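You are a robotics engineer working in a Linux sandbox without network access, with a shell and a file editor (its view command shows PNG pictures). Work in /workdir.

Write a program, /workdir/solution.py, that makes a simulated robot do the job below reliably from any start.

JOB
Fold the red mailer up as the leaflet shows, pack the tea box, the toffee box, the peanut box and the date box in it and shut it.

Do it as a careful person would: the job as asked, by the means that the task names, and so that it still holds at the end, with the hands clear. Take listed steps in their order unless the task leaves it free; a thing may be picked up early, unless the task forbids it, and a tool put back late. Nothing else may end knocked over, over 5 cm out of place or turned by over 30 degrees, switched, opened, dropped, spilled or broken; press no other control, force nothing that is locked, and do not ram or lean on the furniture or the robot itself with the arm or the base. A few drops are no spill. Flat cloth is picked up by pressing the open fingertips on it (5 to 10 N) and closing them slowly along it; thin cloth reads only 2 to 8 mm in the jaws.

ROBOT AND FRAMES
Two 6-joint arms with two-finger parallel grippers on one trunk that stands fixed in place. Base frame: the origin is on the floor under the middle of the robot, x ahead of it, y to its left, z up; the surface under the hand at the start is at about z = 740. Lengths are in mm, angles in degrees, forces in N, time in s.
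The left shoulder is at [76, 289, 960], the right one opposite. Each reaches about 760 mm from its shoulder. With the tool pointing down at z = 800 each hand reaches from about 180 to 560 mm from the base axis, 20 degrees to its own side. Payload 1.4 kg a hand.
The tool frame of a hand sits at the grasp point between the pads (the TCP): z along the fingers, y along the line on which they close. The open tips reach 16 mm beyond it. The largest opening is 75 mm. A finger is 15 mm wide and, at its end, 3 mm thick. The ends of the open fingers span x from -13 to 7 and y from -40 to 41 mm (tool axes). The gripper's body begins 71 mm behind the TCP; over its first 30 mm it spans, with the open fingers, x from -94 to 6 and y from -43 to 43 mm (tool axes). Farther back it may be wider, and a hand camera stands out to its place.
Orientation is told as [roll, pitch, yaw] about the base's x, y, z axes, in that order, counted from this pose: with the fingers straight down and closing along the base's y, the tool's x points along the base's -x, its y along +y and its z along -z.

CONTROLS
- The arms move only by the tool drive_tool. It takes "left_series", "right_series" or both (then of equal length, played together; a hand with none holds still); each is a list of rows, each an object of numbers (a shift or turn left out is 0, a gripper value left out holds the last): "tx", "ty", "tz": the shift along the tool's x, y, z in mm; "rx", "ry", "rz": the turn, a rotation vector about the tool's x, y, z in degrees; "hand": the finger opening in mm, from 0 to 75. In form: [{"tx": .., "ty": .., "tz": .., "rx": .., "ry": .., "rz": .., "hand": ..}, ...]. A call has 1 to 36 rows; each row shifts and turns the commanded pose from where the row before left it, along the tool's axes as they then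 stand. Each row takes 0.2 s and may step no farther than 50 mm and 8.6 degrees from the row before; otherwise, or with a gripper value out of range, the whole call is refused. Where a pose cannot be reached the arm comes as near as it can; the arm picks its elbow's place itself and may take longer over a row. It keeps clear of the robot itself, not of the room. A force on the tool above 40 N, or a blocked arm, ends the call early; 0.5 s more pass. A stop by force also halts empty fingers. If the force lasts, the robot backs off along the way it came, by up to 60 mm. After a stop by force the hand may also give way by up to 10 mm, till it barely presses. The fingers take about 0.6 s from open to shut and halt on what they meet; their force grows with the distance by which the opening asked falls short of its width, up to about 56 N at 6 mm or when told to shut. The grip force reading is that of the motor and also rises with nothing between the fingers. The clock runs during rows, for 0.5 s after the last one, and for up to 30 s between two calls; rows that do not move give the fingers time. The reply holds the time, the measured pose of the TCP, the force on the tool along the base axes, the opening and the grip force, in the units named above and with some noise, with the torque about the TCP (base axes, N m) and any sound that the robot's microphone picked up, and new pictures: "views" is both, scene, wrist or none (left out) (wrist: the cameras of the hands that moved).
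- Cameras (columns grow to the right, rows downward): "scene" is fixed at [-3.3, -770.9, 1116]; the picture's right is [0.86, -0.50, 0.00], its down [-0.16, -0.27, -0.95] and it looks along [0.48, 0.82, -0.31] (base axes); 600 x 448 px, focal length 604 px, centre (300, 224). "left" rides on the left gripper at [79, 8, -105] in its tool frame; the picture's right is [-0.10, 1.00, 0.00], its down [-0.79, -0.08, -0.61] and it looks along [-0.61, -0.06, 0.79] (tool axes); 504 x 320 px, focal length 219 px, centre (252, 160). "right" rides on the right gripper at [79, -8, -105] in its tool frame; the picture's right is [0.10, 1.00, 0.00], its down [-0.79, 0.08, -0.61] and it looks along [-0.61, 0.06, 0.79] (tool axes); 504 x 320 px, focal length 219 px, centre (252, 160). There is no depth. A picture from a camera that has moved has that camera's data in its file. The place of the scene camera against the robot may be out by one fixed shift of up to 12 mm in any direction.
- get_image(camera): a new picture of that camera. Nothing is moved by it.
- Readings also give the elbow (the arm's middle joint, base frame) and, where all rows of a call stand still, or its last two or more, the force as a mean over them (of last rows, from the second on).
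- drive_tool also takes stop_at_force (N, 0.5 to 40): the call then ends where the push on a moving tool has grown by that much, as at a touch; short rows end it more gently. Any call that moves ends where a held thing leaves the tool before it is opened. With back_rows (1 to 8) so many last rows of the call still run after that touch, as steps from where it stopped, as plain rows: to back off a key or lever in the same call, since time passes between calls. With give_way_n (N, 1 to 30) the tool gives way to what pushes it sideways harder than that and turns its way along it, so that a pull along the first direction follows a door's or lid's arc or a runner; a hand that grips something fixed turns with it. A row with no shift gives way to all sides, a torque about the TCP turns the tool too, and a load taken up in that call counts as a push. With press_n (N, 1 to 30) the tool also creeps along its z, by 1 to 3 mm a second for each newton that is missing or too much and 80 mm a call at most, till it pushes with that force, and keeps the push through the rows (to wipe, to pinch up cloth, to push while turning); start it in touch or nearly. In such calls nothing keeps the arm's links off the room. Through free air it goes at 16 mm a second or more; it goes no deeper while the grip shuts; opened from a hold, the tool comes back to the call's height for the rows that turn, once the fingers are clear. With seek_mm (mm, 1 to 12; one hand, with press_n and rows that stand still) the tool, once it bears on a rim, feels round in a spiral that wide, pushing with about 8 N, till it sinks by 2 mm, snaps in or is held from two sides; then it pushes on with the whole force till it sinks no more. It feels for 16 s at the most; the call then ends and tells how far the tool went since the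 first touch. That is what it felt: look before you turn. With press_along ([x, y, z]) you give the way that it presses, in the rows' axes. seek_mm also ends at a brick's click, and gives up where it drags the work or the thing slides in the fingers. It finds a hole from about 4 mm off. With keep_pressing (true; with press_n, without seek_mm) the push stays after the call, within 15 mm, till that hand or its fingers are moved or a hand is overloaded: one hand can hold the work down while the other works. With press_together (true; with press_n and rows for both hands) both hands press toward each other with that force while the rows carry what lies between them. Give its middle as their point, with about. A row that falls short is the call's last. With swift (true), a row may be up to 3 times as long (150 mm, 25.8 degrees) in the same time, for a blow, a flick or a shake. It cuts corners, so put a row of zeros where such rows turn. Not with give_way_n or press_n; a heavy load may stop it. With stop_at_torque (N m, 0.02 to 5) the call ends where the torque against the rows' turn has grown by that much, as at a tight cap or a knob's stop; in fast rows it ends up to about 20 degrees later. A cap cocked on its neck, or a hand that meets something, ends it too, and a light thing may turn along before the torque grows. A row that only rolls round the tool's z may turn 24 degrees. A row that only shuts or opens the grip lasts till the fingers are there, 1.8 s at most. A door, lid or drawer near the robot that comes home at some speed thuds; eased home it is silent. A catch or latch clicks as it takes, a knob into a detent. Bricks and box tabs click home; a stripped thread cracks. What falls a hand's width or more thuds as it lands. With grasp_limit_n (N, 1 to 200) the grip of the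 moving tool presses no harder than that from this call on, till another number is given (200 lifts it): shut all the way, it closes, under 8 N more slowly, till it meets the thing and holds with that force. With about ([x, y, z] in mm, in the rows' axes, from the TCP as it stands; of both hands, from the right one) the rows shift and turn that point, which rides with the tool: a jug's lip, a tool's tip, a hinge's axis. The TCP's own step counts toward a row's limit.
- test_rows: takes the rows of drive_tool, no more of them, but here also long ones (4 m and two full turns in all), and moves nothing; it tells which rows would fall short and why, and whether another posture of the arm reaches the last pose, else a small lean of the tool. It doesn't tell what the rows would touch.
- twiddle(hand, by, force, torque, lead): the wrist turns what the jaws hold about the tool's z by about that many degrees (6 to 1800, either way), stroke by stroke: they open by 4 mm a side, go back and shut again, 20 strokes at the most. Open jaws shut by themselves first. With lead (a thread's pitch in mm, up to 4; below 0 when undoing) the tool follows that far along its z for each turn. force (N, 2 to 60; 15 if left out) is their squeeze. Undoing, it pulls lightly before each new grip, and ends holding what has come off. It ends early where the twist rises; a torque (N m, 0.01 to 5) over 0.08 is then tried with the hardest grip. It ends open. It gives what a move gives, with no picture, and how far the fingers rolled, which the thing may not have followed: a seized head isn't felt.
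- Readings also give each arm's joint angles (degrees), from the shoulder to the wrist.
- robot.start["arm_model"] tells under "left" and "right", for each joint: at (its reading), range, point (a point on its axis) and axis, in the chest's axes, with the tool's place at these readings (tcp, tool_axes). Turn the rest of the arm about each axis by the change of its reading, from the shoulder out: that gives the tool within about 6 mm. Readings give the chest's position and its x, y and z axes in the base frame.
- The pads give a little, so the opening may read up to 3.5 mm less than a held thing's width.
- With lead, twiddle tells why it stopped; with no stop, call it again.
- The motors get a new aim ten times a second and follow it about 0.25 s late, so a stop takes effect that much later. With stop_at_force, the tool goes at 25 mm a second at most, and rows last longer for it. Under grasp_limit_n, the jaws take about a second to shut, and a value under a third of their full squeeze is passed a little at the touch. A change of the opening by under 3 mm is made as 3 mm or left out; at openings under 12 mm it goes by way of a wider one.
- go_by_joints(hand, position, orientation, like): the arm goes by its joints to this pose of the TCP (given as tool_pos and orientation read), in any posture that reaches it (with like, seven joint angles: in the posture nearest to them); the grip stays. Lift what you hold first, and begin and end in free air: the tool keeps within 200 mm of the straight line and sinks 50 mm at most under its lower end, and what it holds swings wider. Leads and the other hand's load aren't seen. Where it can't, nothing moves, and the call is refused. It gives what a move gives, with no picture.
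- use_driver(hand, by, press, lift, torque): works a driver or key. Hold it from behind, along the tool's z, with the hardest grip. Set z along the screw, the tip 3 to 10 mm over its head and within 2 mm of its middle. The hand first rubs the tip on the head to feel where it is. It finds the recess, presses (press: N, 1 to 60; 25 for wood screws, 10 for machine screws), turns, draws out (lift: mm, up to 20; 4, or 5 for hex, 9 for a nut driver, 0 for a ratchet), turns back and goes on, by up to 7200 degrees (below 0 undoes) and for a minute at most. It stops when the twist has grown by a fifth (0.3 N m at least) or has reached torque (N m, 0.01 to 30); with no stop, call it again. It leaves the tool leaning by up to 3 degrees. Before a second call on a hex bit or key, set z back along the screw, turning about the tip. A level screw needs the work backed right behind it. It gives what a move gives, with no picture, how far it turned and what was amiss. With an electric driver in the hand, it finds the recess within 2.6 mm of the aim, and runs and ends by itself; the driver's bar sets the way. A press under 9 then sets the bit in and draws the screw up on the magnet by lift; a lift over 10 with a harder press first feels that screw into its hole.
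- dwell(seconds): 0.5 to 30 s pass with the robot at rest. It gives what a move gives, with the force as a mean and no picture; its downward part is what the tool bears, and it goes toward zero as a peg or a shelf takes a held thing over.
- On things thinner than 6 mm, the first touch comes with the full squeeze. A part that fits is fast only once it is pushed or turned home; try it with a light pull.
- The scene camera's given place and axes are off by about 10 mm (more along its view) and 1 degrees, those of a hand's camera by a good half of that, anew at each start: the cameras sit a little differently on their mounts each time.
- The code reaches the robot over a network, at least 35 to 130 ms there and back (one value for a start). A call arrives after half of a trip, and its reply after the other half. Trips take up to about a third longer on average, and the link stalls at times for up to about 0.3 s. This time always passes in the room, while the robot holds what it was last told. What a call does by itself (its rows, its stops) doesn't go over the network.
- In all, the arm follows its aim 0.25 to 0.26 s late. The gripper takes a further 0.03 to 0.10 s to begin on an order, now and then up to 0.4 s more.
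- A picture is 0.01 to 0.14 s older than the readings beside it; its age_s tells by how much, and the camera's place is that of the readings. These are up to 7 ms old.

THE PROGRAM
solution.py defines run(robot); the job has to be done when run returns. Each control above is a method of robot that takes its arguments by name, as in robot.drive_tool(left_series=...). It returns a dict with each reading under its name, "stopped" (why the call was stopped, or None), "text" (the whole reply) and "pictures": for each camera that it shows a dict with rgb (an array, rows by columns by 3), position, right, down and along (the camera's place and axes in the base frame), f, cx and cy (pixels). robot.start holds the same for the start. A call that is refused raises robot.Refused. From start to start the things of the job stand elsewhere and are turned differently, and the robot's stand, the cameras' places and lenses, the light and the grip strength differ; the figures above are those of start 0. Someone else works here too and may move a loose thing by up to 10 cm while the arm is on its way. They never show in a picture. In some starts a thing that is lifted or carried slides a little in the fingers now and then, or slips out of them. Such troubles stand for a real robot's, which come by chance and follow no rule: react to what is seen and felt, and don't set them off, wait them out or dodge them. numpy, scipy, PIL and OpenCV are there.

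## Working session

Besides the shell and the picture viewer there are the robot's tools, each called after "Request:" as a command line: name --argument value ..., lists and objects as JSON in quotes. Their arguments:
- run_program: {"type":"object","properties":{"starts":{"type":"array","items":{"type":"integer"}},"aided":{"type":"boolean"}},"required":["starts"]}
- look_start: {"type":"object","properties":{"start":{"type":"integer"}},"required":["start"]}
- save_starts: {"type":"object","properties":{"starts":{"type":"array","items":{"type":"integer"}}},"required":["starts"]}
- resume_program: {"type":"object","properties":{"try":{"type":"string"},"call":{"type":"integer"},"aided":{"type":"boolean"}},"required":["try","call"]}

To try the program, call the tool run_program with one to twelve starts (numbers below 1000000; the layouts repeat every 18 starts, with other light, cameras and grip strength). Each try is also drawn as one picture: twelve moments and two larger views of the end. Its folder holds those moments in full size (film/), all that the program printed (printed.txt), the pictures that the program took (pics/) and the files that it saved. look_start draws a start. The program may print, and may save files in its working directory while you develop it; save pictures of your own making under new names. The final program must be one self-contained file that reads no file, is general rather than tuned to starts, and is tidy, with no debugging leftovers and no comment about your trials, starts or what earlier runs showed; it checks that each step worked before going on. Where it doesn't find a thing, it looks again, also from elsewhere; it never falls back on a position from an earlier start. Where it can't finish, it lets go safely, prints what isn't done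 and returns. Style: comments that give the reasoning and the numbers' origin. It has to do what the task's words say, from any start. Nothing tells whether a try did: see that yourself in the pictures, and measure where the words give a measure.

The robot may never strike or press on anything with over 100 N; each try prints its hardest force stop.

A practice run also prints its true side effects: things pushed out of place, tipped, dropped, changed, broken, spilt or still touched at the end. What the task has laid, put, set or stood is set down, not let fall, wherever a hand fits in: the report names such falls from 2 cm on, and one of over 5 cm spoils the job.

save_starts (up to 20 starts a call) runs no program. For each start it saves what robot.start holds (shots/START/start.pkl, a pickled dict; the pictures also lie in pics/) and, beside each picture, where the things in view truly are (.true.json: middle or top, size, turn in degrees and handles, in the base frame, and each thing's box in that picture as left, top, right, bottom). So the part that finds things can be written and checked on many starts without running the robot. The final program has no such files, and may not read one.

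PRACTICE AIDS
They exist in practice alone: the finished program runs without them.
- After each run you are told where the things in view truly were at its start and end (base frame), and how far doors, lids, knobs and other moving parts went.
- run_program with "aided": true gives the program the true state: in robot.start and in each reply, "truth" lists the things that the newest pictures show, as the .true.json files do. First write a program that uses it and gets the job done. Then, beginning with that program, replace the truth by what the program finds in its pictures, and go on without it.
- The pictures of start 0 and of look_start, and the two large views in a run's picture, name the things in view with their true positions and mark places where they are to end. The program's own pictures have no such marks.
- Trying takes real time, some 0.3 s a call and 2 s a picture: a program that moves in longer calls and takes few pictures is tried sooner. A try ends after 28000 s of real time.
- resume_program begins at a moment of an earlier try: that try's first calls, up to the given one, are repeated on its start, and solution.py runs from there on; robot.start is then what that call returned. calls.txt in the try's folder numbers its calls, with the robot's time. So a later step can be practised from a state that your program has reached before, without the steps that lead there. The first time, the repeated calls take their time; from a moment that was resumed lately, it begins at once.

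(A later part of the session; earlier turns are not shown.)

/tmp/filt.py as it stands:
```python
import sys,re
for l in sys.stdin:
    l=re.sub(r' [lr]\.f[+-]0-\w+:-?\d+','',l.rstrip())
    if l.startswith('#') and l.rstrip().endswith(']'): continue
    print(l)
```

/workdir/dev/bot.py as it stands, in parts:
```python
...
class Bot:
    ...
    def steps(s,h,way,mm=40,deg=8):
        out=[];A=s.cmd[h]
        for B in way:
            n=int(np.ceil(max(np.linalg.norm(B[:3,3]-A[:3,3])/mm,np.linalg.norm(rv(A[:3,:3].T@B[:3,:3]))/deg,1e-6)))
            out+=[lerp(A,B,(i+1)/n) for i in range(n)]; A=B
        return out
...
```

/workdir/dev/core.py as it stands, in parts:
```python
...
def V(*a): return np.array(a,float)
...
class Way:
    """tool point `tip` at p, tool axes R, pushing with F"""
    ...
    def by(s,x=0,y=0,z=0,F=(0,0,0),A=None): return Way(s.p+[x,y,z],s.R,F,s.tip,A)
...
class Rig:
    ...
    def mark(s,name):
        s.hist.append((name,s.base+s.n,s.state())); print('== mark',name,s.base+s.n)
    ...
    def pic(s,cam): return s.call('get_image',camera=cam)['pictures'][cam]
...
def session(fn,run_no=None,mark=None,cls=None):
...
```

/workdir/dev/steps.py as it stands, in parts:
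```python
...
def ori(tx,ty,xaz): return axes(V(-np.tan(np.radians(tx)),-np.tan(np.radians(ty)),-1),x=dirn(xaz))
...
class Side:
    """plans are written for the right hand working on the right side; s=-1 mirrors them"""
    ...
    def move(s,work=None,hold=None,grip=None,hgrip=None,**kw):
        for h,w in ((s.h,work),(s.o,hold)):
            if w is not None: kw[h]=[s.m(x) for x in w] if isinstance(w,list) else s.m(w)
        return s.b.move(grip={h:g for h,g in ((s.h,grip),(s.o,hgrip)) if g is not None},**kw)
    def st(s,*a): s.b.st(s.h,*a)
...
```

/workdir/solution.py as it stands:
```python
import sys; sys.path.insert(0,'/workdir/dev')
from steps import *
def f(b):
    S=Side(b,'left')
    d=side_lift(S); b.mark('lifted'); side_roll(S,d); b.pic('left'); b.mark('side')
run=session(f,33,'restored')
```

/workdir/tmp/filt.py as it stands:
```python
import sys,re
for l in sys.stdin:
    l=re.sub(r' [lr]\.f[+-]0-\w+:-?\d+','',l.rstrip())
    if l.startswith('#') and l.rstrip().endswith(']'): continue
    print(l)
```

```bash
cd /workdir && cat dev/core.py
```

```text
import pickle, time, os, sys, glob
import numpy as np
from kin import *
np.set_printoptions(precision=1,suppress=True,linewidth=170)
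KP=np.radians([80,80,80,10,10,10.])*1000
STICK=np.array([.12,.42,.28,.22,.24,.18])
CAL17={'left':np.array([1.0,0.0,0.3,-0.9,2.27,1.03]),'right':np.array([0.97,1.3,-1.7,1.1,2.57,-3.05])}
TIP=np.array([2,0,16.])
KNOWN={'arm_model','stopped','text','clock','chest position','chest axes','truth','pictures'}|{h+'_'+k for h in SG for k in ['tool_pos','orientation','wrist_force','mean force','torque','opening','grip_force','joint angles','elbow']}|{h+" joints allow a turn about the tool's z of" for h in SG}
def V(*a): return np.array(a,float)
def dirn(az): return V(np.cos(np.radians(az)),np.sin(np.radians(az)),0)
def axes(z,x=None,y=None):
    z=unit(z)
    if x is not None: x=unit(x-z*(x@z)); y=np.cross(z,x)
    else: y=unit(y-z*(y@z)); x=np.cross(y,z)
    return np.array([x,y,z]).T
def lean(az,tilt,xdir=None,ydir=None):
    z=rz(az)@ry(-tilt)@V(0,0,-1)
    return axes(z,x=dirn(xdir)) if xdir is not None else axes(z,y=dirn(ydir))
def slerp(A,B,t): return A@Rv(t*rv(A.T@B))
class Way:
    """tool point `tip` at p, tool axes R, pushing with F"""
    def __init__(s,p,R,F=(0,0,0),tip=TIP,A=None):
        s.p=np.array(p,float); s.R=R; s.F=np.array(F,float); s.tip=np.array(tip,float); s.A=A
    @property
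    def M(s): return T(s.R,s.p-s.R@s.tip)
    def to(s,B): return Way(B[:3,:3]@s.p+B[:3,3],B[:3,:3]@s.R,B[:3,:3]@s.F,s.tip,s.A)
    def by(s,x=0,y=0,z=0,F=(0,0,0),A=None): return Way(s.p+[x,y,z],s.R,F,s.tip,A)
    def mirror(s):
        m=np.diag([1.,-1,1]); A=s.A and {({'L':'R','R':'L'}.get(k[0],k[0])+k[1:] if len(k)==3 and k!='LID' else k):v for k,v in s.A.items()}
        return Way(m@s.p,m@s.R@m,m@s.F,m@s.tip,A)
    def mix(s,o,t): return Way(s.p+t*(o.p-s.p),slerp(s.R,o.R,t),s.F+t*(o.F-s.F),s.tip+t*(o.tip-s.tip))
OTHER={'left':'right','right':'left'}
class Rig:
    def __init__(s,robot,state=None):
        s.robot=robot; s.r=robot.start; s.log=[dict(kind='start',r=robot.start)]; s.n=0; s.truth={}; s.A={}; s.hist=[]
        s.cal=CAL17; s.B=T(rz(-.17),[432.26,24.56,740]); s.dry=type(robot).__name__=='Fake'; s.ims=[]; s.base=0
        s.q={h:ik(h,pose(s.r,h))[0] for h in SG}; s.lead={h:np.zeros(6) for h in SG}
        s.goal={h:s.at(h) for h in SG}
        if state: s.__dict__.update(state)
        s.note(robot.start)
    def state(s): return pickle.loads(pickle.dumps({k:getattr(s,k) for k in ('q','lead','goal','B','A','cal')}))
    def save(s):
        pickle.dump(s.log,open('log.pkl','wb')); pickle.dump(s.hist,open('hist.pkl','wb'))
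    def mark(s,name):
        s.hist.append((name,s.base+s.n,s.state())); print('== mark',name,s.base+s.n)
    def note(s,r):
        for t in r.get('truth') or []:
            k=t['name'].replace('red mailer ',''); s.truth[k]=t
            if 'now' in t: s.A['LID' if k=='lid' else ''.join(w[0] for w in k.split()).upper()]=t['now']
        T_={t['name'].replace('red mailer ',''):t for t in r.get('truth') or []}; m=T_.get('red mailer')
        if m:
            ex=dirn(m['yaw']+90); c=np.array(m['centre'])
            for key,name,sg,kids in (('BW','back wall',1,('lid','left back ear','right back ear')),('FW','front wall',-1,('left front ear','right front ear'))):
                P=[np.array(T_[k]['pivot'])-c for k in kids if k in T_]
                if name not in T_ and P: p=np.mean(P,0); s.A[key]=np.degrees(np.arctan2(p[2],sg*(p@ex)-51.5))
    def call(s,name,**kw):
        r=getattr(s.robot,name)(**kw); s.n+=1
        if 'left_tool_pos' in r: s.r=r
        s.note(r); s.log.append(dict(kind=name,kw=kw,r=r,q=dict(s.q),B=s.B,state=s.r if 'left_tool_pos' not in r else None))
        return r
    def pic(s,cam): return s.call('get_image',camera=cam)['pictures'][cam]
    def fix(s):
        m=s.truth.get('red mailer')
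        if m and not s.dry: s.B=T(rz(m['yaw']+90),[*m['centre'][:2],740])
    def qread(s,h): return ik(h,pose(s.r,h))[0]
    def at(s,h,tip=TIP):
        M=fk(h,s.qread(h)+s.cal[h]); return Way(M[:3,:3]@tip+M[:3,3],M[:3,:3],tip=tip)
    def now(s,h,tip=None): return s.at(h,s.goal[h].tip if tip is None else np.array(tip,float)).to(inv(s.B))
    def want(s,h): return s.goal[h].to(inv(s.B))
    def force(s,h):
        q=s.qread(h); tau=(s.q[h]-q-s.lead[h])*KP; W=1/(STICK*KP)
        return s.B[:3,:3].T@np.linalg.lstsq(jac(h,q+s.cal[h],s.goal[h].tip)[:3].T*W[:,None],tau*W,rcond=None)[0]
    def joints(s,h,w):
        q,over=ik(h,w.M); c=q-s.cal[h]+jac(h,q,w.tip)[:3].T@w.F/KP
        if over>0 or (c<LIM[:,0]+1).any() or (c>LIM[:,1]-1).any() or c[2]<A2+4: raise Exception(f'reach {h} {w.to(inv(s.B)).p} {c} {over}')
        return c
    def move(s,grip=None,mm=40,deg=8,wait=0,**kw):
        Q={}; P={}
        for h in SG:
            if h not in kw: continue
            ws=kw.pop(h); ws=ws if isinstance(ws,list) else [ws]; P[h]=ws
            a=s.goal[h]; qs=[s.joints(h,a)]
            for w in ws:
                w=w.to(s.B); D=inv(fk(h,qs[-1]))@fk(h,s.joints(h,w))
                n=int(np.ceil(max(np.linalg.norm(D[:3,3])/mm,np.linalg.norm(rv(D[:3,:3]))/deg,.01)))
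                qs+=[s.joints(h,a.mix(w,(i+1)/n)) for i in range(n)]; a=w
            Q[h]=np.array(qs); s.goal[h]=a
        for h in grip or {}:
            if h not in Q: Q[h]=np.array([s.joints(h,s.goal[h])]*2)
        if s.dry: s.drycheck(P,grip or {})
        N=max(len(q) for q in Q.values())-1; rows={}
        for h,q in Q.items():
            t=np.r_[np.linspace(0,len(q)-1,N+1),[len(q)]*wait]; q=np.array([np.interp(t,np.arange(len(q)),c) for c in q.T]).T; rows[h]=[]
            for a,c in zip(q,q[1:]):
                s.lead[h]=np.clip(s.lead[h]+2*(c-a),-STICK,STICK); D=inv(fk(h,s.q[h]))@fk(h,c+s.lead[h]); s.q[h]=c+s.lead[h]
                row=dict(zip(('tx','ty','tz','rx','ry','rz'),map(float,[*D[:3,3],*rv(D[:3,:3])])))
                k=max(np.linalg.norm(D[:3,3])/50,np.linalg.norm(rv(D[:3,:3]))/8.6)
                if k>1: raise Exception(f'row too long {k}')
                if grip and h in grip: row['hand']=float(grip[h])
                rows[h].append(row)
        for k in range(0,N+wait,36):
            r=s.call('drive_tool',**{h+'_series':R[k:k+36] for h,R in rows.items()},**kw)
            odd=[k for k in r if k not in KNOWN]
            if r['stopped'] or odd: print('   !',r['stopped'],{k:str(r[k])[:150] for k in odd})
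            if r['stopped'] or any('out of reach' in k for k in odd): raise Exception('stopped')
        return r
    def drycheck(s,P,grip):
        import geo
        for h,ws in P.items():
            for w in ws:
                if w.A is None: continue
                s.A.update(w.A); H={k:((w if k==h else s.want(k)).M,grip.get(k,s.r[k+'_opening'])) for k in SG}
                m=geo.check(s.B,s.A,H); print('#',w.A,w.p,m); s.ims.append((s.B,dict(s.A),H,str(w.A)))
    def st(s,h,tag='',*keys):
        if s.dry: return
        w=s.now(h); m=s.truth.get('red mailer',{}); new={t['name'] for t in s.r.get('truth') or []}
        ch={k:v for k,v in s.A.items() if abs(v-s.__dict__.setdefault('shown',{}).get(k,0))>.7 or k in keys}; s.shown.update(ch)
        print(s.base+s.n,tag,h[0],w.p,'F',s.force(h),f"op{s.r[h+'_opening']:.0f}",[int(v) for v in m.get('centre',[])],m.get('yaw'),m.get('tilt') or '',' '.join(f'{k}={v:.0f}' for k,v in sorted(ch.items())))
def session(fn,run_no=None,mark=None,cls=None):
    def run(robot):
        import traceback
        old=sys.stdout; sys.stdout=open('out.txt','w',buffering=1); st=None; base=0
        if run_no:
            _,base,st=[e for e in pickle.load(open(glob.glob(f'/workdir/runs/{run_no:03d}_*')[0]+'/hist.pkl','rb')) if e[0]==mark][-1]
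        b=(cls or Rig)(robot,st); b.base=base; robot_b.append(b)
        try: fn(b)
        except Exception as e: print('Exception',e,[f'{f.name}:{f.lineno}' for f in traceback.extract_tb(e.__traceback__)[1:]])
        finally:
            b.mark('end'); b.save(); sys.stdout=old
    return run
robot_b=[]
```

```bash
cd /workdir && cat dev/steps.py
```

```text
from core import *
def ori(tx,ty,xaz): return axes(V(-np.tan(np.radians(tx)),-np.tan(np.radians(ty)),-1),x=dirn(xaz))
def padtip(R,e,op): return V(7,-np.sign(R[:,1]@e)*op/2,16)
Z=V(0,0,1)
class Hinge:
    def __init__(s,c,out,n=Z): s.c=np.array(c,float); s.o=np.array(out,float); s.n=np.array(n,float); s.k=np.cross(s.o,s.n)
    def G(s,a): return Rv(s.k*a)
    def pt(s,a,r,side=(0,0,0),off=1.5): return s.c+s.G(a)@(s.o*r-off*s.n)+side
    def F(s,a,N,Ft): return s.G(a)@(Ft*s.n-N*s.o)
FW=Hinge((-51.5,0,1.5),(-1,0,0)); BW=Hinge((51.5,0,1.5),(1,0,0))
def Y(y): return V(0,y,0)
def drag(b,x,y=0):
    c=V(55,0,3); R=lean(-40,25,ydir=50); w=Way(c,R); d=inv(b.B)@V(x,y,740,1)
    b.move(left=[w.by(z=40),w.by(z=5)],right=Way((-30,-200,130),lean(30,25,xdir=-120)),grip={'left':0})
    b.move(left=[w.by(F=(0,0,-2)),w.by(F=(0,0,-7)),w.by(d[0],d[1],F=V(0,0,-7)+3*unit([d[0],d[1],0])),w.by(d[0],d[1],F=(0,0,-1)),w.by(d[0],d[1],30)],mm=10)
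    b.st('left','dragged')
    if b.dry: b.B=T(None,[x,y,740])
    b.fix()
def hold(b,h,w,N=22,up=50,**kw):
    b.move(**{h:[w.by(z=up,A={}),w.by(z=10,A={})]},grip={h:0,**kw.pop('grip',{})},**kw)
    b.move(**{h:[w.by(z=-4),w.by(z=-2,F=(0,0,-N))]},mm=10); b.st(h,'hold')
    return lambda x=0,y=0: w.by(z=-2,F=(x,y,-N))
def letgo(b,h,w,*up,**kw):
    b.move(**{h:[w.by(z=-2),w.by(z=5)]+[w.by(*u,A={}) for u in up]},mm=25,**kw)
def engage(b,h,w,e,gap=8):
    s=w.by(*(-gap*e)[:2])
    b.move(**{h:[s.by(z=8,A={}),s.by(z=2),s.by(z=-6)]},mm=8); b.st(h,'touch')
    z=b.now(h).p[2] if not b.dry else 0
    b.move(**{h:[s.by(z=z,F=e+V(0,0,-3)),w.by(*(3*e)[:2],z,F=2.5*e+V(0,0,-3))]},mm=5); b.st(h,'slide')
    d=b.now(h).p-w.p
    return (d@e)*e+V(0,0,d[2]) if not b.dry else V(0,0,0)
def front_lift(b):
    H=Way((-12,10,3),ori(17,32,120)); e=dirn(0); op=30; y=-14
    R=ry(-12)@lean(90,27,xdir=-90); tip=padtip(R,e,op); w=Way((-111.8,y,0),R,tip=tip)
    push=hold(b,'left',H,right=w.by(-8,0,30),grip={'right':op})
    d=engage(b,'right',w,e)
    at=lambda a,N,Ft=3.5,r=60.3: Way(d+FW.pt(a,r,Y(y),1),R,FW.F(a,N,Ft*min(1,a/12)),tip,{'FW':a})
    b.move(right=[w.by(*d,F=V(8,0,-2))],left=push(-4),mm=6)
    b.move(right=[at(a,8) for a in range(5,46,8)],left=push(-5),mm=6,wait=8); b.st('right','up')
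    b.move(right=[at(30,6),at(22,2,0),at(22,0,0,72)],left=push(),mm=20); b.st('right','set')
    letgo(b,'left',H,(0,10,20)); b.fix(); return d
def front_crease(b,d,a0):
    H=Way((7,36,3),ori(19,35,130)); e=dirn(0); op=30
    R=ry(-15)@lean(90,25,xdir=-90); tip=padtip(R,e,op)
    def at(a,N,Ft=3.5,r=None):
        r=r or np.interp(a,[60,85],[60.3,48]); under=np.interp(a,[60,85],[12,0])
        return Way(d+FW.pt(a,r,Y(np.interp(a,[50,120],[-12,-42])))+V(.27,0,-1)*under,R,FW.F(a,N,Ft),tip,{'FW':min(a,140)})
    s=at(a0,0,0); s.p[2]=max(s.p[2],d[2]+2)
    push=hold(b,'left',H,up=20,right=s.by(-12),grip={'right':op})
    b.move(right=s.by(F=4*e),left=push(-2),mm=6); b.st('right','under')
    for seg in ((a0+10,40),(55,70),(85,100),(115,130)):
        b.move(right=[at(a,np.interp(a,[30,70],[5,1])) for a in seg],left=push(-4),mm=8); b.st('right',seg[-1])
    b.move(right=at(143,0,7),left=push(-4),mm=8); b.st('right','down')
    b.call('dwell',seconds=7); b.st('right','held'); b.pic('scene')
    w=at(72,0,0,48); w.p+=V(0,0,6)
    b.move(right=[at(120,0,2),at(100,0,1),w,w.by(-5,-20,50,A={})],left=push(),mm=25); b.st('right','free')
    letgo(b,'left',H,(10,30,50)); b.st('left','free','FW'); b.fix()
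def back_lift(b):
    H=Way((8,20,3),ori(-17,8,90)); e=dirn(160.4); k=dirn(70.4); op=50
    R0_=Rv(k*6)@lean(70.4,42,xdir=250.4); R90=lean(90,45,xdir=-90)
    tip=padtip(R0_,e,op); E=V(196,-105,0); w=Way(E,R0_,tip=tip); toH=unit((H.p-E)*[1,1,0])
    b.move(left=H.by(z=70),right=Way((-20,-170,120),R90,tip=tip))
    push=hold(b,'left',H,right=w.by(*(-8*e)[:2],30),grip={'right':op})
    d=engage(b,'right',w,e)
    def at(a,N=6,under=0,Ft=1.7):
        G=BW.G(a); r=np.interp(a,[25,70],[144.5,125]) if under else 144.5
        return Way(d+BW.pt(a,r,Y(-105))-Z*under*np.interp(a,[25,70],[1,0]),slerp(R0_,R90,np.clip((a-10)/85,0,1)),G@(N*toH+Z*Ft*min(1,a/10)),tip,{'BW':a})
    b.move(right=[w.by(*d,F=6*toH+V(0,0,-2))],left=push(*(-3*toH)[:2]),mm=6)
    b.move(right=[at(a) for a in (5,15,25,34)],mm=14,wait=8); b.st('right','first')
    b.move(right=[at(a) for a in (25,18)]+[at(14).by(),at(14).by(*(-12*e))],left=push(),mm=20); b.st('right','set')
    b.move(right=[w.by(*(d-12*e+3*Z)),w.by(*(d+3*Z),F=5*toH)],mm=10); b.st('right','again')
    for seg in ((10,25,35),(45,60),(75,86,97)):
        b.move(right=[at(a,np.interp(a,[25,70],[5,0]),14) for a in seg],mm=14); b.st('right',seg[-1])
    b.call('dwell',seconds=5)
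    w=at(45,0,1,0)
    b.move(right=[at(80,0,1),at(60,0,1,0),w,w.by(0,-60,20,A={})],mm=25); b.st('right','free')
    letgo(b,'left',H,(-10,10,60),(-10,60,90)); b.st('left','free','BW','LID'); b.fix(); return d
class Side:
    """plans are written for the right hand working on the right side; s=-1 mirrors them"""
    def __init__(s,b,h): s.b=b; s.h=h; s.o=OTHER[h]; s.m=(lambda w:w) if h=='right' else (lambda w:w.mirror()); s.P='R' if h=='right' else 'L'
    def move(s,work=None,hold=None,grip=None,hgrip=None,**kw):
        for h,w in ((s.h,work),(s.o,hold)):
            if w is not None: kw[h]=[s.m(x) for x in w] if isinstance(w,list) else s.m(w)
        return s.b.move(grip={h:g for h,g in ((s.h,grip),(s.o,hgrip)) if g is not None},**kw)
    def st(s,*a): s.b.st(s.h,*a)
    def now(s): return s.m(s.b.now(s.h))
    def press(s,w,N=22,op=0,via=(),**kw):
        s.move(hold=[*via,w.by(z=40,A={}),w.by(z=10,A={})],hgrip=op,**kw)
        s.move(hold=[w.by(z=-4),w.by(z=-2,F=(0,0,-N))],mm=10); s.b.st(s.o,'hold')
        return lambda x=0,y=0: w.by(z=-2,F=(x,y,-N))
    def release(s,w,*up): s.move(hold=[w.by(z=-2),w.by(z=5)]+[w.by(*u,A={}) for u in up],mm=25)
FAR=Way((-8,154,3),lean(-103,28,xdir=-103))
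def back_crease(b,d,a0):
    S=Side(b,'right'); O=lambda t: ori(-5+15*t,-40+12*t,-82-40*t)
    at=lambda a,Ft=2,r=122: Way(d+BW.pt(a,r,Y(-102),4),O(np.clip((a-60)/80,0,1)),BW.F(a,0,Ft),A={'BW':min(a,136)})
    def edge(a,N=3): return Way(d+BW.pt(a,148,Y(-102))+V(2,0,-20),O(np.clip((a-60)/80,0,1)),BW.F(a,N,1.5),A={'BW':a})
    s=edge(a0)
    push=S.press(FAR,op=60,via=[FAR.by(0,0,100)],work=[s.by(18,-30,25,A={}),s.by(18,A={})],grip=0)
    S.move([s.by(F=(-2,0,0)),edge(60),edge(72,2)],mm=14); S.st('edge')
    for seg in ((90,105),(120,135),(146,)):
        S.move([at(a,2 if a<140 else 3.5) for a in seg],mm=14); S.st(seg[-1])
    b.call('dwell',seconds=7); S.st('held'); b.pic('scene')
    w=at(72,0); S.move([at(125,1),at(100,1),w,w.by(0,-70,20,A={})],mm=25); S.st('free','BW','LID'); b.fix()
def ear(S,front,d=0):
    W=FW if front else BW; k=('RFE' if front else 'RBE'); b=S.b
    E=Hinge(W.pt(82,11.5,Y(-90),0),Y(-1),V(1 if front else -1,0,0))
    O=np.array([(-22,-35,-85),(-11,-46,-76),(10,-42,-80)] if front else [(2,-43,-195),(-24,-38,-203),(-43,-46,-214)])
    at=lambda a,Ft=1.8,r=36,off=6: Way(d+E.pt(a,r,off=off),ori(*[np.interp(a,[0,70,150],c) for c in O.T]),E.F(a,0,Ft),A={k:np.clip(a,0,150)})
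    s=at(0,0,36,24)
    S.move([s.by(0,-50,45,A={}),s.by(0,-35,5,A={}),s],grip=0); S.st('behind')
    for seg in ((0,20,40),(60,80),(100,120),(135,150)):
        S.move([at(a) for a in seg],mm=8); S.st(seg[-1])
    b.call('dwell',seconds=3); S.st('held')
    w=at(70,0); S.move([at(130,1),at(110,.5),at(90,0),w,w.by(0,-40,30,A={})],mm=10); S.st('free')
    if b.dry: b.A[S.P+k[1:]]=90
def chainpt(ow,phi,r,x=0,off=1.5):
    """point r along the right inner wall's outer face; outer wall at ow, the two top creases sharing phi"""
    u=lambda a: V(0,-np.cos(np.radians(a)),np.sin(np.radians(a)))
    return V(x,-93.25,1.5)+61.15*u(ow)+6.7*u(ow+phi/2)+r*u(ow+phi)-off*u(ow+phi+90),u(ow+phi),u(ow+phi+90)
def chainA(ow,phi): return {'ROW':ow,'RWT':phi/2,'RIW':phi/2}
def restore(S,d):
    b=S.b
    at=lambda a,Ft=0: Way(d+FW.pt(a,48,Y(-70),5),ori(-10,-30,-90),FW.F(a,0,Ft),A={'FW':max(a,73)})
    S.move([at(50).by(0,-80,20),at(50),at(70),at(92,1)],mm=20); S.st('fw')
    S.move([at(70),at(55),at(55).by(0,-110,30)],mm=15)
    at=lambda a,Ft=0: Way(d+BW.pt(a,122,Y(-102),4),ori(0,-38,-90),BW.F(a,0,Ft),A={'BW':np.clip(a,72,92)})
    s=at(56); S.move([s.by(-60,-80,0,A={}),s.by(0,-70,10,A={}),s.by(0,-40,0,A={}),s])
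    S.move([at(72),at(94,1)],mm=20); S.st('bw')
    S.move([at(78),at(66),at(66).by(0,-80,10)],mm=15); S.st('restored','FW','BW')
    if b.dry: b.A.update(FW=80,BW=80)
MID=Way((-2,46,3),ori(-6,24,96))
def side_lift(S):
    b=S.b; e=V(0,1,0); op=40; x=-24
    R=rx(12)@lean(0,25,xdir=180); tip=padtip(R,e,op); w=Way((x,-218,0),R,tip=tip)
    push=S.press(MID,N=18,via=[MID.by(-30,30,100)],work=w.by(0,-8,30),grip=op)
    d=engage(b,S.h,S.m(w),S.m(Way(e,R)).p); d=S.m(Way(d,R)).p
    def at(a,N=None,Ft=2):
        p,u,n=chainpt(0,a,57,x,1); N=np.interp(a,[5,20],[4.5,7]) if N is None else N
        return Way(d+p,R,-N*u+Ft*min(1,a/20)*n,tip,chainA(0,a))
    S.move(w.by(*d,F=(0,4.5,-2)),push(0,-2),mm=6)
    for seg in ((5,10,20),(30,40),(50,),(60,)):
        S.move([at(a) for a in seg],push(0,-4),mm=7); S.st(seg[-1])
    S.move([at(45,4),at(30,1,0),at(25,0,0).by(0,-15)],push(),mm=8); S.st('set'); return d
def side_roll(S,d):
    b=S.b; x=-8; sy=np.sign(ori(-35,0,180)[1,1])
    def at(ow,phi,r,op,F=2.5,ty=-3,under=0,tx=-35):
        p,u,n=chainpt(ow,phi,r,x,2.5); R=ori(tx,ty,180)
        return Way(d+p+R[:,2]*under,R,F*n,(7,sy*(op/2+(2.5 if phi<90 else 0)),16),chainA(ow,phi))
    s=at(0,20,57,0,0,-45,16,-20); s.p[2]=max(s.p[2],d[2]+4)
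    S.move([s.by(0,-30,15),s.by(0,-20),s.by(0,3,F=(0,1,0))],grip=0,mm=15); S.st('under')
    for seg in (((10,25,57,0,1,-45,16,-20),(25,30,57,0,1,-42,16,-22)),((45,35,42,0,1.2,-30,0,-26),(70,35,40,0,1.3,-18,0,-30)),((90,35,38,0,1.5,-8),(92,48,38,0))):
        S.move([at(*a) for a in seg],mm=12); S.st(seg[-1][:2])
    S.move(at(92,60,38,56),grip=56,wait=3); S.st('open')
    for a in ((91,80,38,56),(90,100,38,52),(90,118,38,46),(90,135,38,38),(90,155,38,27),(90,170,38,16)):
        S.move(at(*a),grip=a[3],mm=6,grasp_limit_n=20); S.st(a[:2])
    w=at(90,180,38,10,0); S.move(w,grip=0,wait=5); S.st('shut'); b.pic('scene')
    S.move(grip=26,wait=3); S.st('opened'); S.move(w.by(-35,-8,60,A={}),mm=20); S.st('off')
```

Request:
resume_program --try "033_start17" --call 89 --aided true

```text
start 17: the program ran to its end; ended at 256 s after 26 calls; force stops 0; side effects: favour is still touched; favour left inner is still touched; picture: runs/034_start17/film.png
truly, at the start (base frame, mm): red mailer middle [432.0, 25.0, 741.0], turned -90.0 degrees; tea box middle [442.0, 459.0, 749.0], turned -10.0 degrees; red mailer inside top [436.0, 25.0, 743.0], turned -90.0 degrees; toffee box middle [561.0, 333.0, 749.0], turned 17.0 degrees; peanut box middle [483.0, -364.0, 749.0], turned -113.0 degrees; date box middle [665.0, -302.0, 749.0], turned 169.0 degrees; red mailer left front ear middle [352.0, 137.0, 741.0], turned to -0.0 degrees (shut 90.0, open 0.0); red mailer front wall middle [351.0, 25.0, 741.0], turned to 0.0 degrees (shut 90.0, open 0.0); red mailer left outer wall middle [433.0, 149.0, 741.0], turned to -0.0 degrees (shut 90.0, open 0.0); red mailer left wall top middle [433.0, 182.0, 741.0], turned to -0.0 degrees (shut 90.0, open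 0.0); red mailer left inner wall middle [433.0, 215.0, 741.0], turned to -0.0 degrees (shut 90.0, open 0.0); red mailer left back ear middle [513.0, 137.0, 741.0], turned to 0.0 degrees (shut 90.0, open 0.0); red mailer right front ear middle [351.0, -88.0, 741.0], turned to -0.0 degrees (shut 90.0, open 0.0); red mailer back wall middle [514.0, 24.0, 741.0], turned to -0.0 degrees (shut 90.0, open 0.0); red mailer right outer wall middle [432.0, -99.0, 741.0], turned to -0.0 degrees (shut 90.0, open 0.0); red mailer left lid wing middle [595.0, 128.0, 741.0], turned to 0.0 degrees (shut 90.0, open 0.0)
truly, at the end (base frame, mm): red mailer middle [412.0, 7.0, 741.0], turned -90.0 degrees; tea box middle [442.0, 459.0, 749.0], turned -10.0 degrees; toffee box middle [561.0, 333.0, 749.0], turned 17.0 degrees; peanut box middle [483.0, -364.0, 749.0], turned -113.0 degrees; red mailer right front ear middle [377.0, -83.0, 774.0], turned to 88.7 degrees (shut 90.0, open 0.0); red mailer left inner wall middle [412.0, 111.0, 812.0], turned to 75.7 degrees (shut 90.0, open 0.0); red mailer right back ear middle [446.0, -87.0, 774.0], turned to 80.3 degrees (shut 90.0, open 0.0); red mailer left front ear middle [378.0, 98.0, 774.0], turned to 87.2 degrees (shut 90.0, open 0.0); red mailer left wall top middle [412.0, 137.0, 795.0], turned to 21.0 degrees (shut 90.0, open 0.0); red mailer right outer wall middle [411.0, -117.0, 742.0], turned to 0.0 degrees (shut 90.0, open 0.0); red mailer front wall middle [355.0, 7.0, 771.0], turned to 80.5 degrees (shut 90.0, open 0.0); red mailer back wall middle [468.0, 7.0, 772.0], turned to 80.4 degrees (shut 90.0, open 0.0); red mailer left outer wall middle [412.0, 118.0, 766.0], turned to 54.4 degrees (shut 90.0, open 0.0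); red mailer left back ear middle [446.0, 99.0, 774.0], turned to 83.6 degrees (shut 90.0, open 0.0); red mailer left lid wing middle [481.0, 111.0, 851.0], turned to 1.5 degrees (shut 90.0, open 0.0); red mailer right lid wing middle [480.0, -98.0, 851.0], turned to 1.4 degrees (shut 90.0, open 0.0)
truly, parts that move: red mailer left front ear turns from 90 (shut) to 0 (open) degrees: -0 at the start, -0 to 91.6 on the way, 87.2 at the end; red mailer front wall turns from 90 (shut) to 0 (open) degrees: 0 at the start, 0 to 91.1 on the way, 80.5 at the end; red mailer left outer wall turns from 90 (shut) to 0 (open) degrees: -0 at the start, -0 to 90.6 on the way, 54.4 at the end; red mailer left wall top turns from 90 (shut) to 0 (open) degrees: -0 at the start, -0 to 45.2 on the way, 21 at the end; red mailer left inner wall turns from 90 (shut) to 0 (open) degrees: -0 at the start, -0 to 131.5 on the way, 75.7 at the end; red mailer left back ear turns from 90 (shut) to 0 (open) degrees: 0 at the start, 0 to 91.5 on the way, 83.6 at the end; red mailer right front ear turns from 90 (shut) to 0 (open) degrees: -0 at the start, -0 to 88.7 on the way, 88.7 at the end; red mailer back wall turns from 90 (shut) to 0 (open) degrees: -0 at the start, -0 to 80.6 on the way, 80.4 at the end
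```

```bash
cd /workdir && ./o; ./p 2; cat p o dry
```

```text
91 hold r [ -8.2 -49.1  -1.9] F [ -0.2  -0.3 -16. ] op0 [412, 7, 741] -90.0  BW=81 FW=80 LBE=84 LFE=87 LID=4 LLW=2 RBE=80 RFE=89 RLW=1 TF=-1
92 touch l [-25.  227.5  -1.5] F [ 3.  -1.2 -7.7] op40 [412, 7, 741] -90.0  
93 slide l [-26.7 216.9  -1.6] F [ 1.  -3.1 -4.9] op40 [412, 7, 741] -90.0  
95 20 l [-26.3 211.9  19.9] F [ 0.9 -7.1 -2.2] op41 [412, 7, 741] -90.0  LIW=10 LWT=10
96 40 l [-26.5 203.4  36.6] F [ 0.5 -6.6 -3.6] op41 [412, 7, 741] -90.0  LIW=20 LWT=17
97 50 l [-26.4 197.2  44.2] F [-0.1 -5.9 -3.3] op40 [412, 7, 741] -90.0  LIW=30
98 60 l [-26.8 188.7  50.7] F [ 0.6 -5.4 -5.7] op40 [412, 7, 741] -90.0  LIW=41
99 set l [-24.5 227.3  23.6] F [ 0.4 -0.1 -0.6] op40 [412, 7, 741] -90.0  LIW=17 LWT=5
== mark lifted 99
100 under l [ -4.8 199.3   9. ] F [ 0.2 -1.3 -1.1] op0 [412, 7, 741] -90.0  LIW=21 LWT=7
101 (25, 30) l [ -3.5 177.3  64.1] F [ 0.6 -1.6 -0.3] op0 [412, 7, 741] -90.0  LIW=28 LOW=21 LWT=11
102 (70, 35) l [ -5.5 103.6 105.5] F [ 0.3 -1.4 -2. ] op0 [412, 7, 741] -90.0  LIW=31 LOW=65 LWT=13
103 (92, 48) l [-8.2 57.2 92.1] F [-0.7 -0.9 -0.5] op0 [412, 7, 741] -90.0  LFE=90 LIW=36 LOW=90 LWT=16
104 open l [-8.2 51.9 87. ] F [-0.2 -0.7 -1.9] op56 [412, 7, 741] -90.0  BW=80 LBE=92 LFE=92 LIW=43 LWT=20
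105 (91, 80) l [-9.  47.9 73.3] F [-0.5  0.3 -1.3] op56 [412, 7, 741] -90.0  LBE=90 LFE=90 LIW=62 LWT=22
106 (90, 100) l [-9.1 53.5 58.8] F [-0.1  0.1 -1.8] op52 [412, 7, 741] -90.0  LIW=85 LOW=88
107 (90, 118) l [-8.  59.5 46.7] F [-0.6  0.4 -1.4] op45 [412, 7, 741] -90.0  LBE=88 LFE=88 LIW=108 LOW=84 LWT=19
108 (90, 135) l [-5.7 62.6 38.7] F [ 0.2  0.7 -2.3] op38 [412, 7, 741] -90.0  LBE=89 LFE=89 LIW=119 LOW=88 LWT=17
109 (90, 155) l [-5.7 69.9 31.4] F [ 0.7  1.3 -2.9] op27 [412, 7, 741] -90.0  LBE=90 LFE=90 LIW=132 LOW=90 LWT=20
110 (90, 170) l [-5.5 76.2 29.3] F [ 2.3  1.1 -5.1] op20 [412, 7, 741] -90.0  LIW=130 LWT=27
111 shut l [-5.7 81.5 29.4] F [ 1.8 -0.8 -4.5] op12 [412, 7, 741] -90.0  BW=80 LIW=126 LWT=45
113 opened l [-4.4 80.1 30.2] F [ 1.5 -0.5 -3.9] op26 [412, 7, 741] -90.0  LIW=121 LOW=90 LWT=36
114 off l [-41.9  91.   84.9] F [ 0.2 -0.1 -0.3] op26 [412, 7, 741] -90.0  LBE=84 LFE=87 LIW=76 LOW=54 LWT=21
== mark side 115
== mark end 115
#!/bin/bash
cd /workdir; D=$(ls -d /workdir/runs/* | tail -1); python3 dev/mont.py $(ls $D/pics/*.png | grep -v 000_ | tail -${1:-6}) "${@:2}"
#!/bin/bash
cat $(ls -d /workdir/runs/* | tail -1)/out.txt | cut -c1-220 | head -${1:-70}
#!/usr/bin/env python3
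import sys,os,pickle; sys.path.insert(0,'/workdir/dev'); sys.path.insert(0,'/workdir')
from core import *
class Fake:
    Refused=Exception; dry=True
    def __init__(s,st): s.start=st; s.r=dict(st); s.r['pictures']={}; s.t=0
    def drive_tool(s,**kw):
        b=robot_b[0]
        for h in SG:
            for row in kw.get(h+'_series',[]):
                if 'hand' in row: s.r[h+'_opening']=row['hand']
            M=fk(h,ik(h,b.goal[h].M)[0]-b.cal[h]); s.r[h+'_tool_pos']=list(M[:3,3]); s.r[h+'_orientation']=list(R2rpy(M[:3,:3]))
        s.t+=.6+.2*max(len(kw.get(h+'_series',[])) for h in SG); s.r['clock']=round(s.t,1)
        return dict(s.r)
    def dwell(s,seconds): s.t+=seconds; return dict(s.r)
    def get_image(s,camera): return dict(pictures={camera:s.start['pictures'][camera]},stopped=None)
import solution
os.chdir('/workdir/tmp')
f=Fake(pickle.load(open('/workdir/shots/17/start.pkl','rb'))); solution.run(f)
print('\n'.join(l[:220] for l in open('out.txt').read().splitlines() if not l.startswith('==')).replace('np.float64','')); print('dry time',round(f.t))
if len(sys.argv)>1:
    import geo; I=robot_b[0].ims
    geo.sheet([geo.draw(*I[int(i)][:3],title=I[int(i)][3],size=280,scale=.52) for i in sys.argv[1:]])
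```

View /workdir/tmp/m.png

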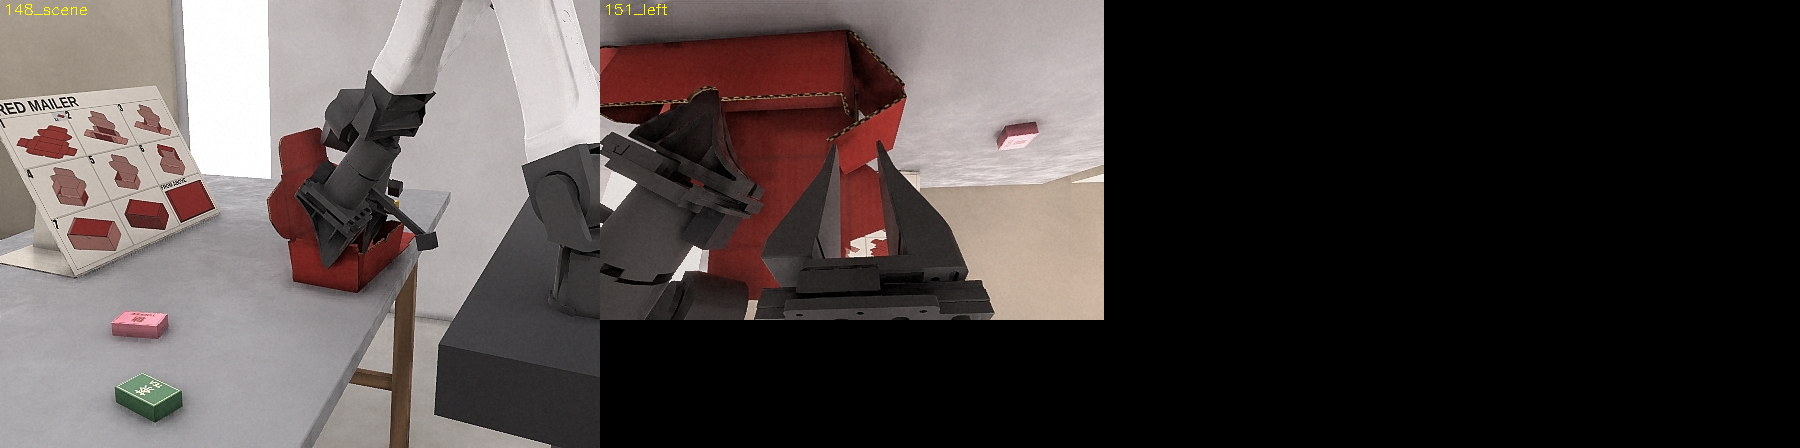

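```bash
cd /workdir && python3 - <<'E'
import re
s=open('dev/steps.py').read()
i=s.index('def side_roll')
s=s[:i]+'''def chain2(ow,t1,t2,r,x=0,off=1.5):
    u=lambda a: V(0,-np.cos(np.radians(a)),np.sin(np.radians(a))); phi=t1+t2
    return V(x,-93.25,1.5)+61.15*u(ow)+6.7*u(ow+t1)+r*u(ow+phi)-off*u(ow+phi+90),u(ow+phi),u(ow+phi+90)
def side_at(d):
    x=-8; sy=np.sign(ori(-35,0,180)[1,1])
    def at(ow,t1,t2,r,op,F=2.5,ty=-3,under=0,tx=-35,pull=0):
        p,u,n=chain2(ow,t1,t2,r,x,2.5); R=ori(tx,ty,180)
        return Way(d+p+R[:,2]*under,R,F*n+pull*u,(7,sy*(op/2+(2.5 if t1+t2<90 else 0)),16),{'ROW':ow,'RWT':t1,'RIW':t2})
    return at
def side_raise(S,d):
    at=side_at(d)
    s=at(0,5,15,57,0,0,-45,16,-20); s.p[2]=max(s.p[2],d[2]+4)
    S.move([s.by(0,-30,15),s.by(0,-20),s.by(0,3,F=(0,1,0))],grip=0,mm=15); S.st('under')
    for seg in (((10,8,20,57,0,1,-45,16,-20),(25,10,26,50,0,1,-42,16,-22)),((45,12,28,30,0,1.2,-30,0,-26),(70,12,28,18,0,1.5,-18,0,-30)),((90,12,28,14,0,2,-8),)):
        S.move([at(*a) for a in seg],mm=12); S.st(seg[-1][:2])
def side_roll(S,d):
    b=S.b; at=side_at(d)
    S.move(at(91,16,30,14,50,3,pull=1),grip=50,wait=3); S.st('open')
    for a,pull in (((90,30,32,14,50,5),2),((90,50,35,14,50,5),2),((90,70,38,14,46,5),2),((90,90,40,16,42,5),3),((90,92,55,26,36,3.5),3),((90,90,70,36,28,2.5),3),((90,90,82,40,18,2.5),3)):
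        S.move(at(*a,pull=pull),grip=a[4],mm=6,grasp_limit_n=20); S.st(a[:4])
    w=at(90,90,90,40,10,0,pull=3); S.move(w,grip=0,wait=5); S.st('shut'); b.pic('scene')
    S.move(w.by(),grip=26,wait=3); S.st('opened'); S.move(w.by(-35,-8,60,A={}),mm=20); S.st('off')
'''
open('dev/steps.py','w').write(s)
open('solution.py','w').write('''import sys; sys.path.insert(0,'/workdir/dev')
from steps import *
def f(b):
    S=Side(b,'left'); d=V(-2,1,-1.6)
    side_raise(S,d); b.mark('raised'); side_roll(S,d); b.pic('left'); b.mark('side')
run=session(f,34,'lifted')
''')
E
./dry | python3 tmp/filt.py
```

```text
# {'LOW': 10, 'LWT': 8, 'LIW': 20} [ -6.  194.3  34.8] r.f+3-FW:-8
# {'LOW': 25, 'LWT': 10, 'LIW': 26} [ -5.4 169.3  60.7] r.f+3-FW:-8
# {'LOW': 45, 'LWT': 12, 'LIW': 28} [-10.  144.2  78.4] r.f+3-FW:-8
# {'LOW': 70, 'LWT': 12, 'LIW': 28} [-10.  110.3  81.8] r.f+3-FW:-8
# {'LOW': 90, 'LWT': 12, 'LIW': 28} [-10.   83.8  79.9] r.f+3-FW:-8
# {'LOW': 91, 'LWT': 16, 'LIW': 30} [-10.   80.7  78.8] r.f+3-FW:-8
# {'LOW': 90, 'LWT': 30, 'LIW': 32} [-10.   77.7  75.6] r.f+3-FW:-8
# {'LOW': 90, 'LWT': 50, 'LIW': 35} [-10.   73.4  69.1] r.f+3-FW:-8
# {'LOW': 90, 'LWT': 70, 'LIW': 38} [-10.   71.9  61.4] r.f+3-FW:-8
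# {'LOW': 90, 'LWT': 90, 'LIW': 40} [-10.   71.7  52.7] r.f+3-FW:-8
# {'LOW': 90, 'LWT': 92, 'LIW': 55} [-10.   69.3  40.4] r.f+3-FW:-8
# {'LOW': 90, 'LWT': 90, 'LIW': 70} [-10.   70.9  28.1] r.f+3-FW:-8
# {'LOW': 90, 'LWT': 90, 'LIW': 82} [-10.   77.5  21.8] l.f+2-LWT:4 r.f+3-FW:-8
# {'LOW': 90, 'LWT': 90, 'LIW': 90} [-10.  83.  21.] l.f-2-LWT:-4 l.f-1-LIW:-5 r.f+3-FW:-8
# {} [-45.  91.  81.] r.f+3-FW:-8
dry time 21
```

Request:
resume_program --try "034_start17" --call 99 --aided true

```text
start 17: the program ran to its end; ended at 256 s after 17 calls; force stops 0; side effects: favour is still touched; favour left inner is still touched; picture: runs/035_start17/film.png
truly, at the start (base frame, mm): red mailer middle [432.0, 25.0, 741.0], turned -90.0 degrees; tea box middle [442.0, 459.0, 749.0], turned -10.0 degrees; red mailer inside top [436.0, 25.0, 743.0], turned -90.0 degrees; toffee box middle [561.0, 333.0, 749.0], turned 17.0 degrees; peanut box middle [483.0, -364.0, 749.0], turned -113.0 degrees; date box middle [665.0, -302.0, 749.0], turned 169.0 degrees; red mailer left front ear middle [352.0, 137.0, 741.0], turned to -0.0 degrees (shut 90.0, open 0.0); red mailer front wall middle [351.0, 25.0, 741.0], turned to 0.0 degrees (shut 90.0, open 0.0); red mailer left outer wall middle [433.0, 149.0, 741.0], turned to -0.0 degrees (shut 90.0, open 0.0); red mailer left wall top middle [433.0, 182.0, 741.0], turned to -0.0 degrees (shut 90.0, open 0.0); red mailer left inner wall middle [433.0, 215.0, 741.0], turned to -0.0 degrees (shut 90.0, open 0.0); red mailer left back ear middle [513.0, 137.0, 741.0], turned to 0.0 degrees (shut 90.0, open 0.0); red mailer right front ear middle [351.0, -88.0, 741.0], turned to -0.0 degrees (shut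 90.0, open 0.0); red mailer back wall middle [514.0, 24.0, 741.0], turned to -0.0 degrees (shut 90.0, open 0.0); red mailer right outer wall middle [432.0, -99.0, 741.0], turned to -0.0 degrees (shut 90.0, open 0.0); red mailer left lid wing middle [595.0, 128.0, 741.0], turned to 0.0 degrees (shut 90.0, open 0.0)
truly, at the end (base frame, mm): red mailer middle [412.0, 7.0, 741.0], turned -90.0 degrees; tea box middle [442.0, 459.0, 749.0], turned -10.0 degrees; toffee box middle [561.0, 333.0, 749.0], turned 17.0 degrees; peanut box middle [483.0, -364.0, 749.0], turned -113.0 degrees; red mailer right front ear middle [377.0, -83.0, 774.0], turned to 88.7 degrees (shut 90.0, open 0.0); red mailer left inner wall middle [412.0, 111.0, 811.0], turned to 59.3 degrees (shut 90.0, open 0.0); red mailer right back ear middle [446.0, -87.0, 774.0], turned to 80.3 degrees (shut 90.0, open 0.0); red mailer left front ear middle [378.0, 98.0, 774.0], turned to 87.2 degrees (shut 90.0, open 0.0); red mailer left wall top middle [412.0, 138.0, 793.0], turned to 40.2 degrees (shut 90.0, open 0.0); red mailer right outer wall middle [411.0, -117.0, 742.0], turned to 0.0 degrees (shut 90.0, open 0.0); red mailer front wall middle [355.0, 7.0, 771.0], turned to 80.4 degrees (shut 90.0, open 0.0); red mailer back wall middle [468.0, 7.0, 772.0], turned to 80.2 degrees (shut 90.0, open 0.0); red mailer left outer wall middle [412.0, 119.0, 766.0], turned to 52.4 degrees (shut 90.0, open 0.0); red mailer left back ear middle [446.0, 99.0, 774.0], turned to 83.6 degrees (shut 90.0, open 0.0); red mailer left lid wing middle [481.0, 111.0, 851.0], turned to 1.5 degrees (shut 90.0, open 0.0); red mailer right lid wing middle [480.0, -97.0, 851.0], turned to 1.4 degrees (shut 90.0, open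 0.0)
truly, parts that move: red mailer left front ear turns from 90 (shut) to 0 (open) degrees: -0 at the start, -0 to 102.8 on the way, 87.2 at the end; red mailer front wall turns from 90 (shut) to 0 (open) degrees: 0 at the start, 0 to 80.5 on the way, 80.4 at the end; red mailer left outer wall turns from 90 (shut) to 0 (open) degrees: -0 at the start, -0 to 92.3 on the way, 52.4 at the end; red mailer left wall top turns from 90 (shut) to 0 (open) degrees: -0 at the start, -0 to 74.9 on the way, 40.2 at the end; red mailer left inner wall turns from 90 (shut) to 0 (open) degrees: -0 at the start, -0 to 110.3 on the way, 59.3 at the end; red mailer left back ear turns from 90 (shut) to 0 (open) degrees: 0 at the start, 0 to 102.1 on the way, 83.6 at the end; red mailer right front ear turns from 90 (shut) to 0 (open) degrees: -0 at the start, -0 to 88.7 on the way, 88.7 at the end; red mailer back wall turns from 90 (shut) to 0 (open) degrees: -0 at the start, -0 to 80.6 on the way, 80.2 at the end
```

```bash
cd /workdir && ./o
```

```text
100 under l [ -7.7 200.5   8. ] F [ 0.6 -1.9 -1.2] op0 [412, 7, 741] -90.0  BW=81 FW=80 LBE=84 LFE=87 LID=1 LIW=20 LLW=2 LWT=6 RBE=80 RFE=89 RLW=1 TF=-1
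101 (25, 10) l [ -5.4 171.2  60.2] F [ 0.7 -2.1 -0.1] op0 [412, 7, 741] -90.0  LIW=33 LOW=19 LWT=14
102 (70, 12) l [ -6.8 108.3  86.2] F [ 1.3 -2.4 -3.8] op0 [412, 7, 741] -90.0  LIW=30 LOW=67 LWT=12
103 (90, 12) l [-9.  81.5 80.5] F [ 0.3 -1.3 -1.5] op0 [412, 7, 741] -90.0  BW=80 LBE=90 LFE=90 LIW=24 LOW=90 LWT=10
== mark raised 103
104 open l [-8.5 71.  83.2] F [ 0.4 -1.5 -2.1] op50 [412, 7, 741] -90.0  LBE=100 LFE=101 LIW=33 LOW=92 LWT=15
105 (90, 30, 32, 14) l [-9.3 65.8 78.6] F [-0.2 -2.  -2.7] op50 [412, 7, 741] -90.0  LBE=102 LFE=103 LIW=39 LWT=21
106 (90, 50, 35, 14) l [-9.2 64.3 70.9] F [-0.7 -0.5 -3.4] op50 [412, 7, 741] -90.0  LBE=95 LFE=95 LIW=42 LOW=91 LWT=38
107 (90, 70, 38, 14) l [-9.2 72.7 58.6] F [-1.6  0.5 -2.3] op46 [412, 7, 741] -90.0  LBE=88 LFE=88 LIW=40 LOW=84 LWT=72
108 (90, 90, 40, 16) l [-8.9 74.7 53.2] F [ 0.3  0.4 -6.2] op43 [412, 7, 741] -90.0  LIW=64 LOW=86 LWT=64
109 (90, 92, 55, 26) l [-10.6  72.3  36.1] F [-1.   1.5 -2. ] op36 [412, 7, 741] -90.0  LBE=89 LFE=89 LIW=79 LOW=88 LWT=75
110 (90, 90, 70, 36) l [-13.3  74.5  23.1] F [-0.1  1.2 -2. ] op28 [412, 7, 741] -90.0  LIW=92 LWT=73
111 (90, 90, 82, 40) l [-14.3  80.6  17.8] F [ 0.2  1.9 -2.4] op18 [412, 7, 741] -90.0  LIW=101 LOW=89
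112 shut l [-14.4  84.1  17.8] F [ 0.3  0.1 -2.6] op9 [412, 7, 741] -90.0  LIW=110 LWT=70
114 opened l [-10.   78.9  22.5] F [ 0.6  0.4 -0.7] op26 [412, 7, 741] -90.0  LIW=99 LWT=62
115 off l [-44.1  91.9  82.4] F [-0.1 -0.1  0.3] op26 [412, 7, 741] -90.0  LBE=84 LFE=87 LIW=59 LOW=52 LWT=40
== mark side 116
== mark end 116
```

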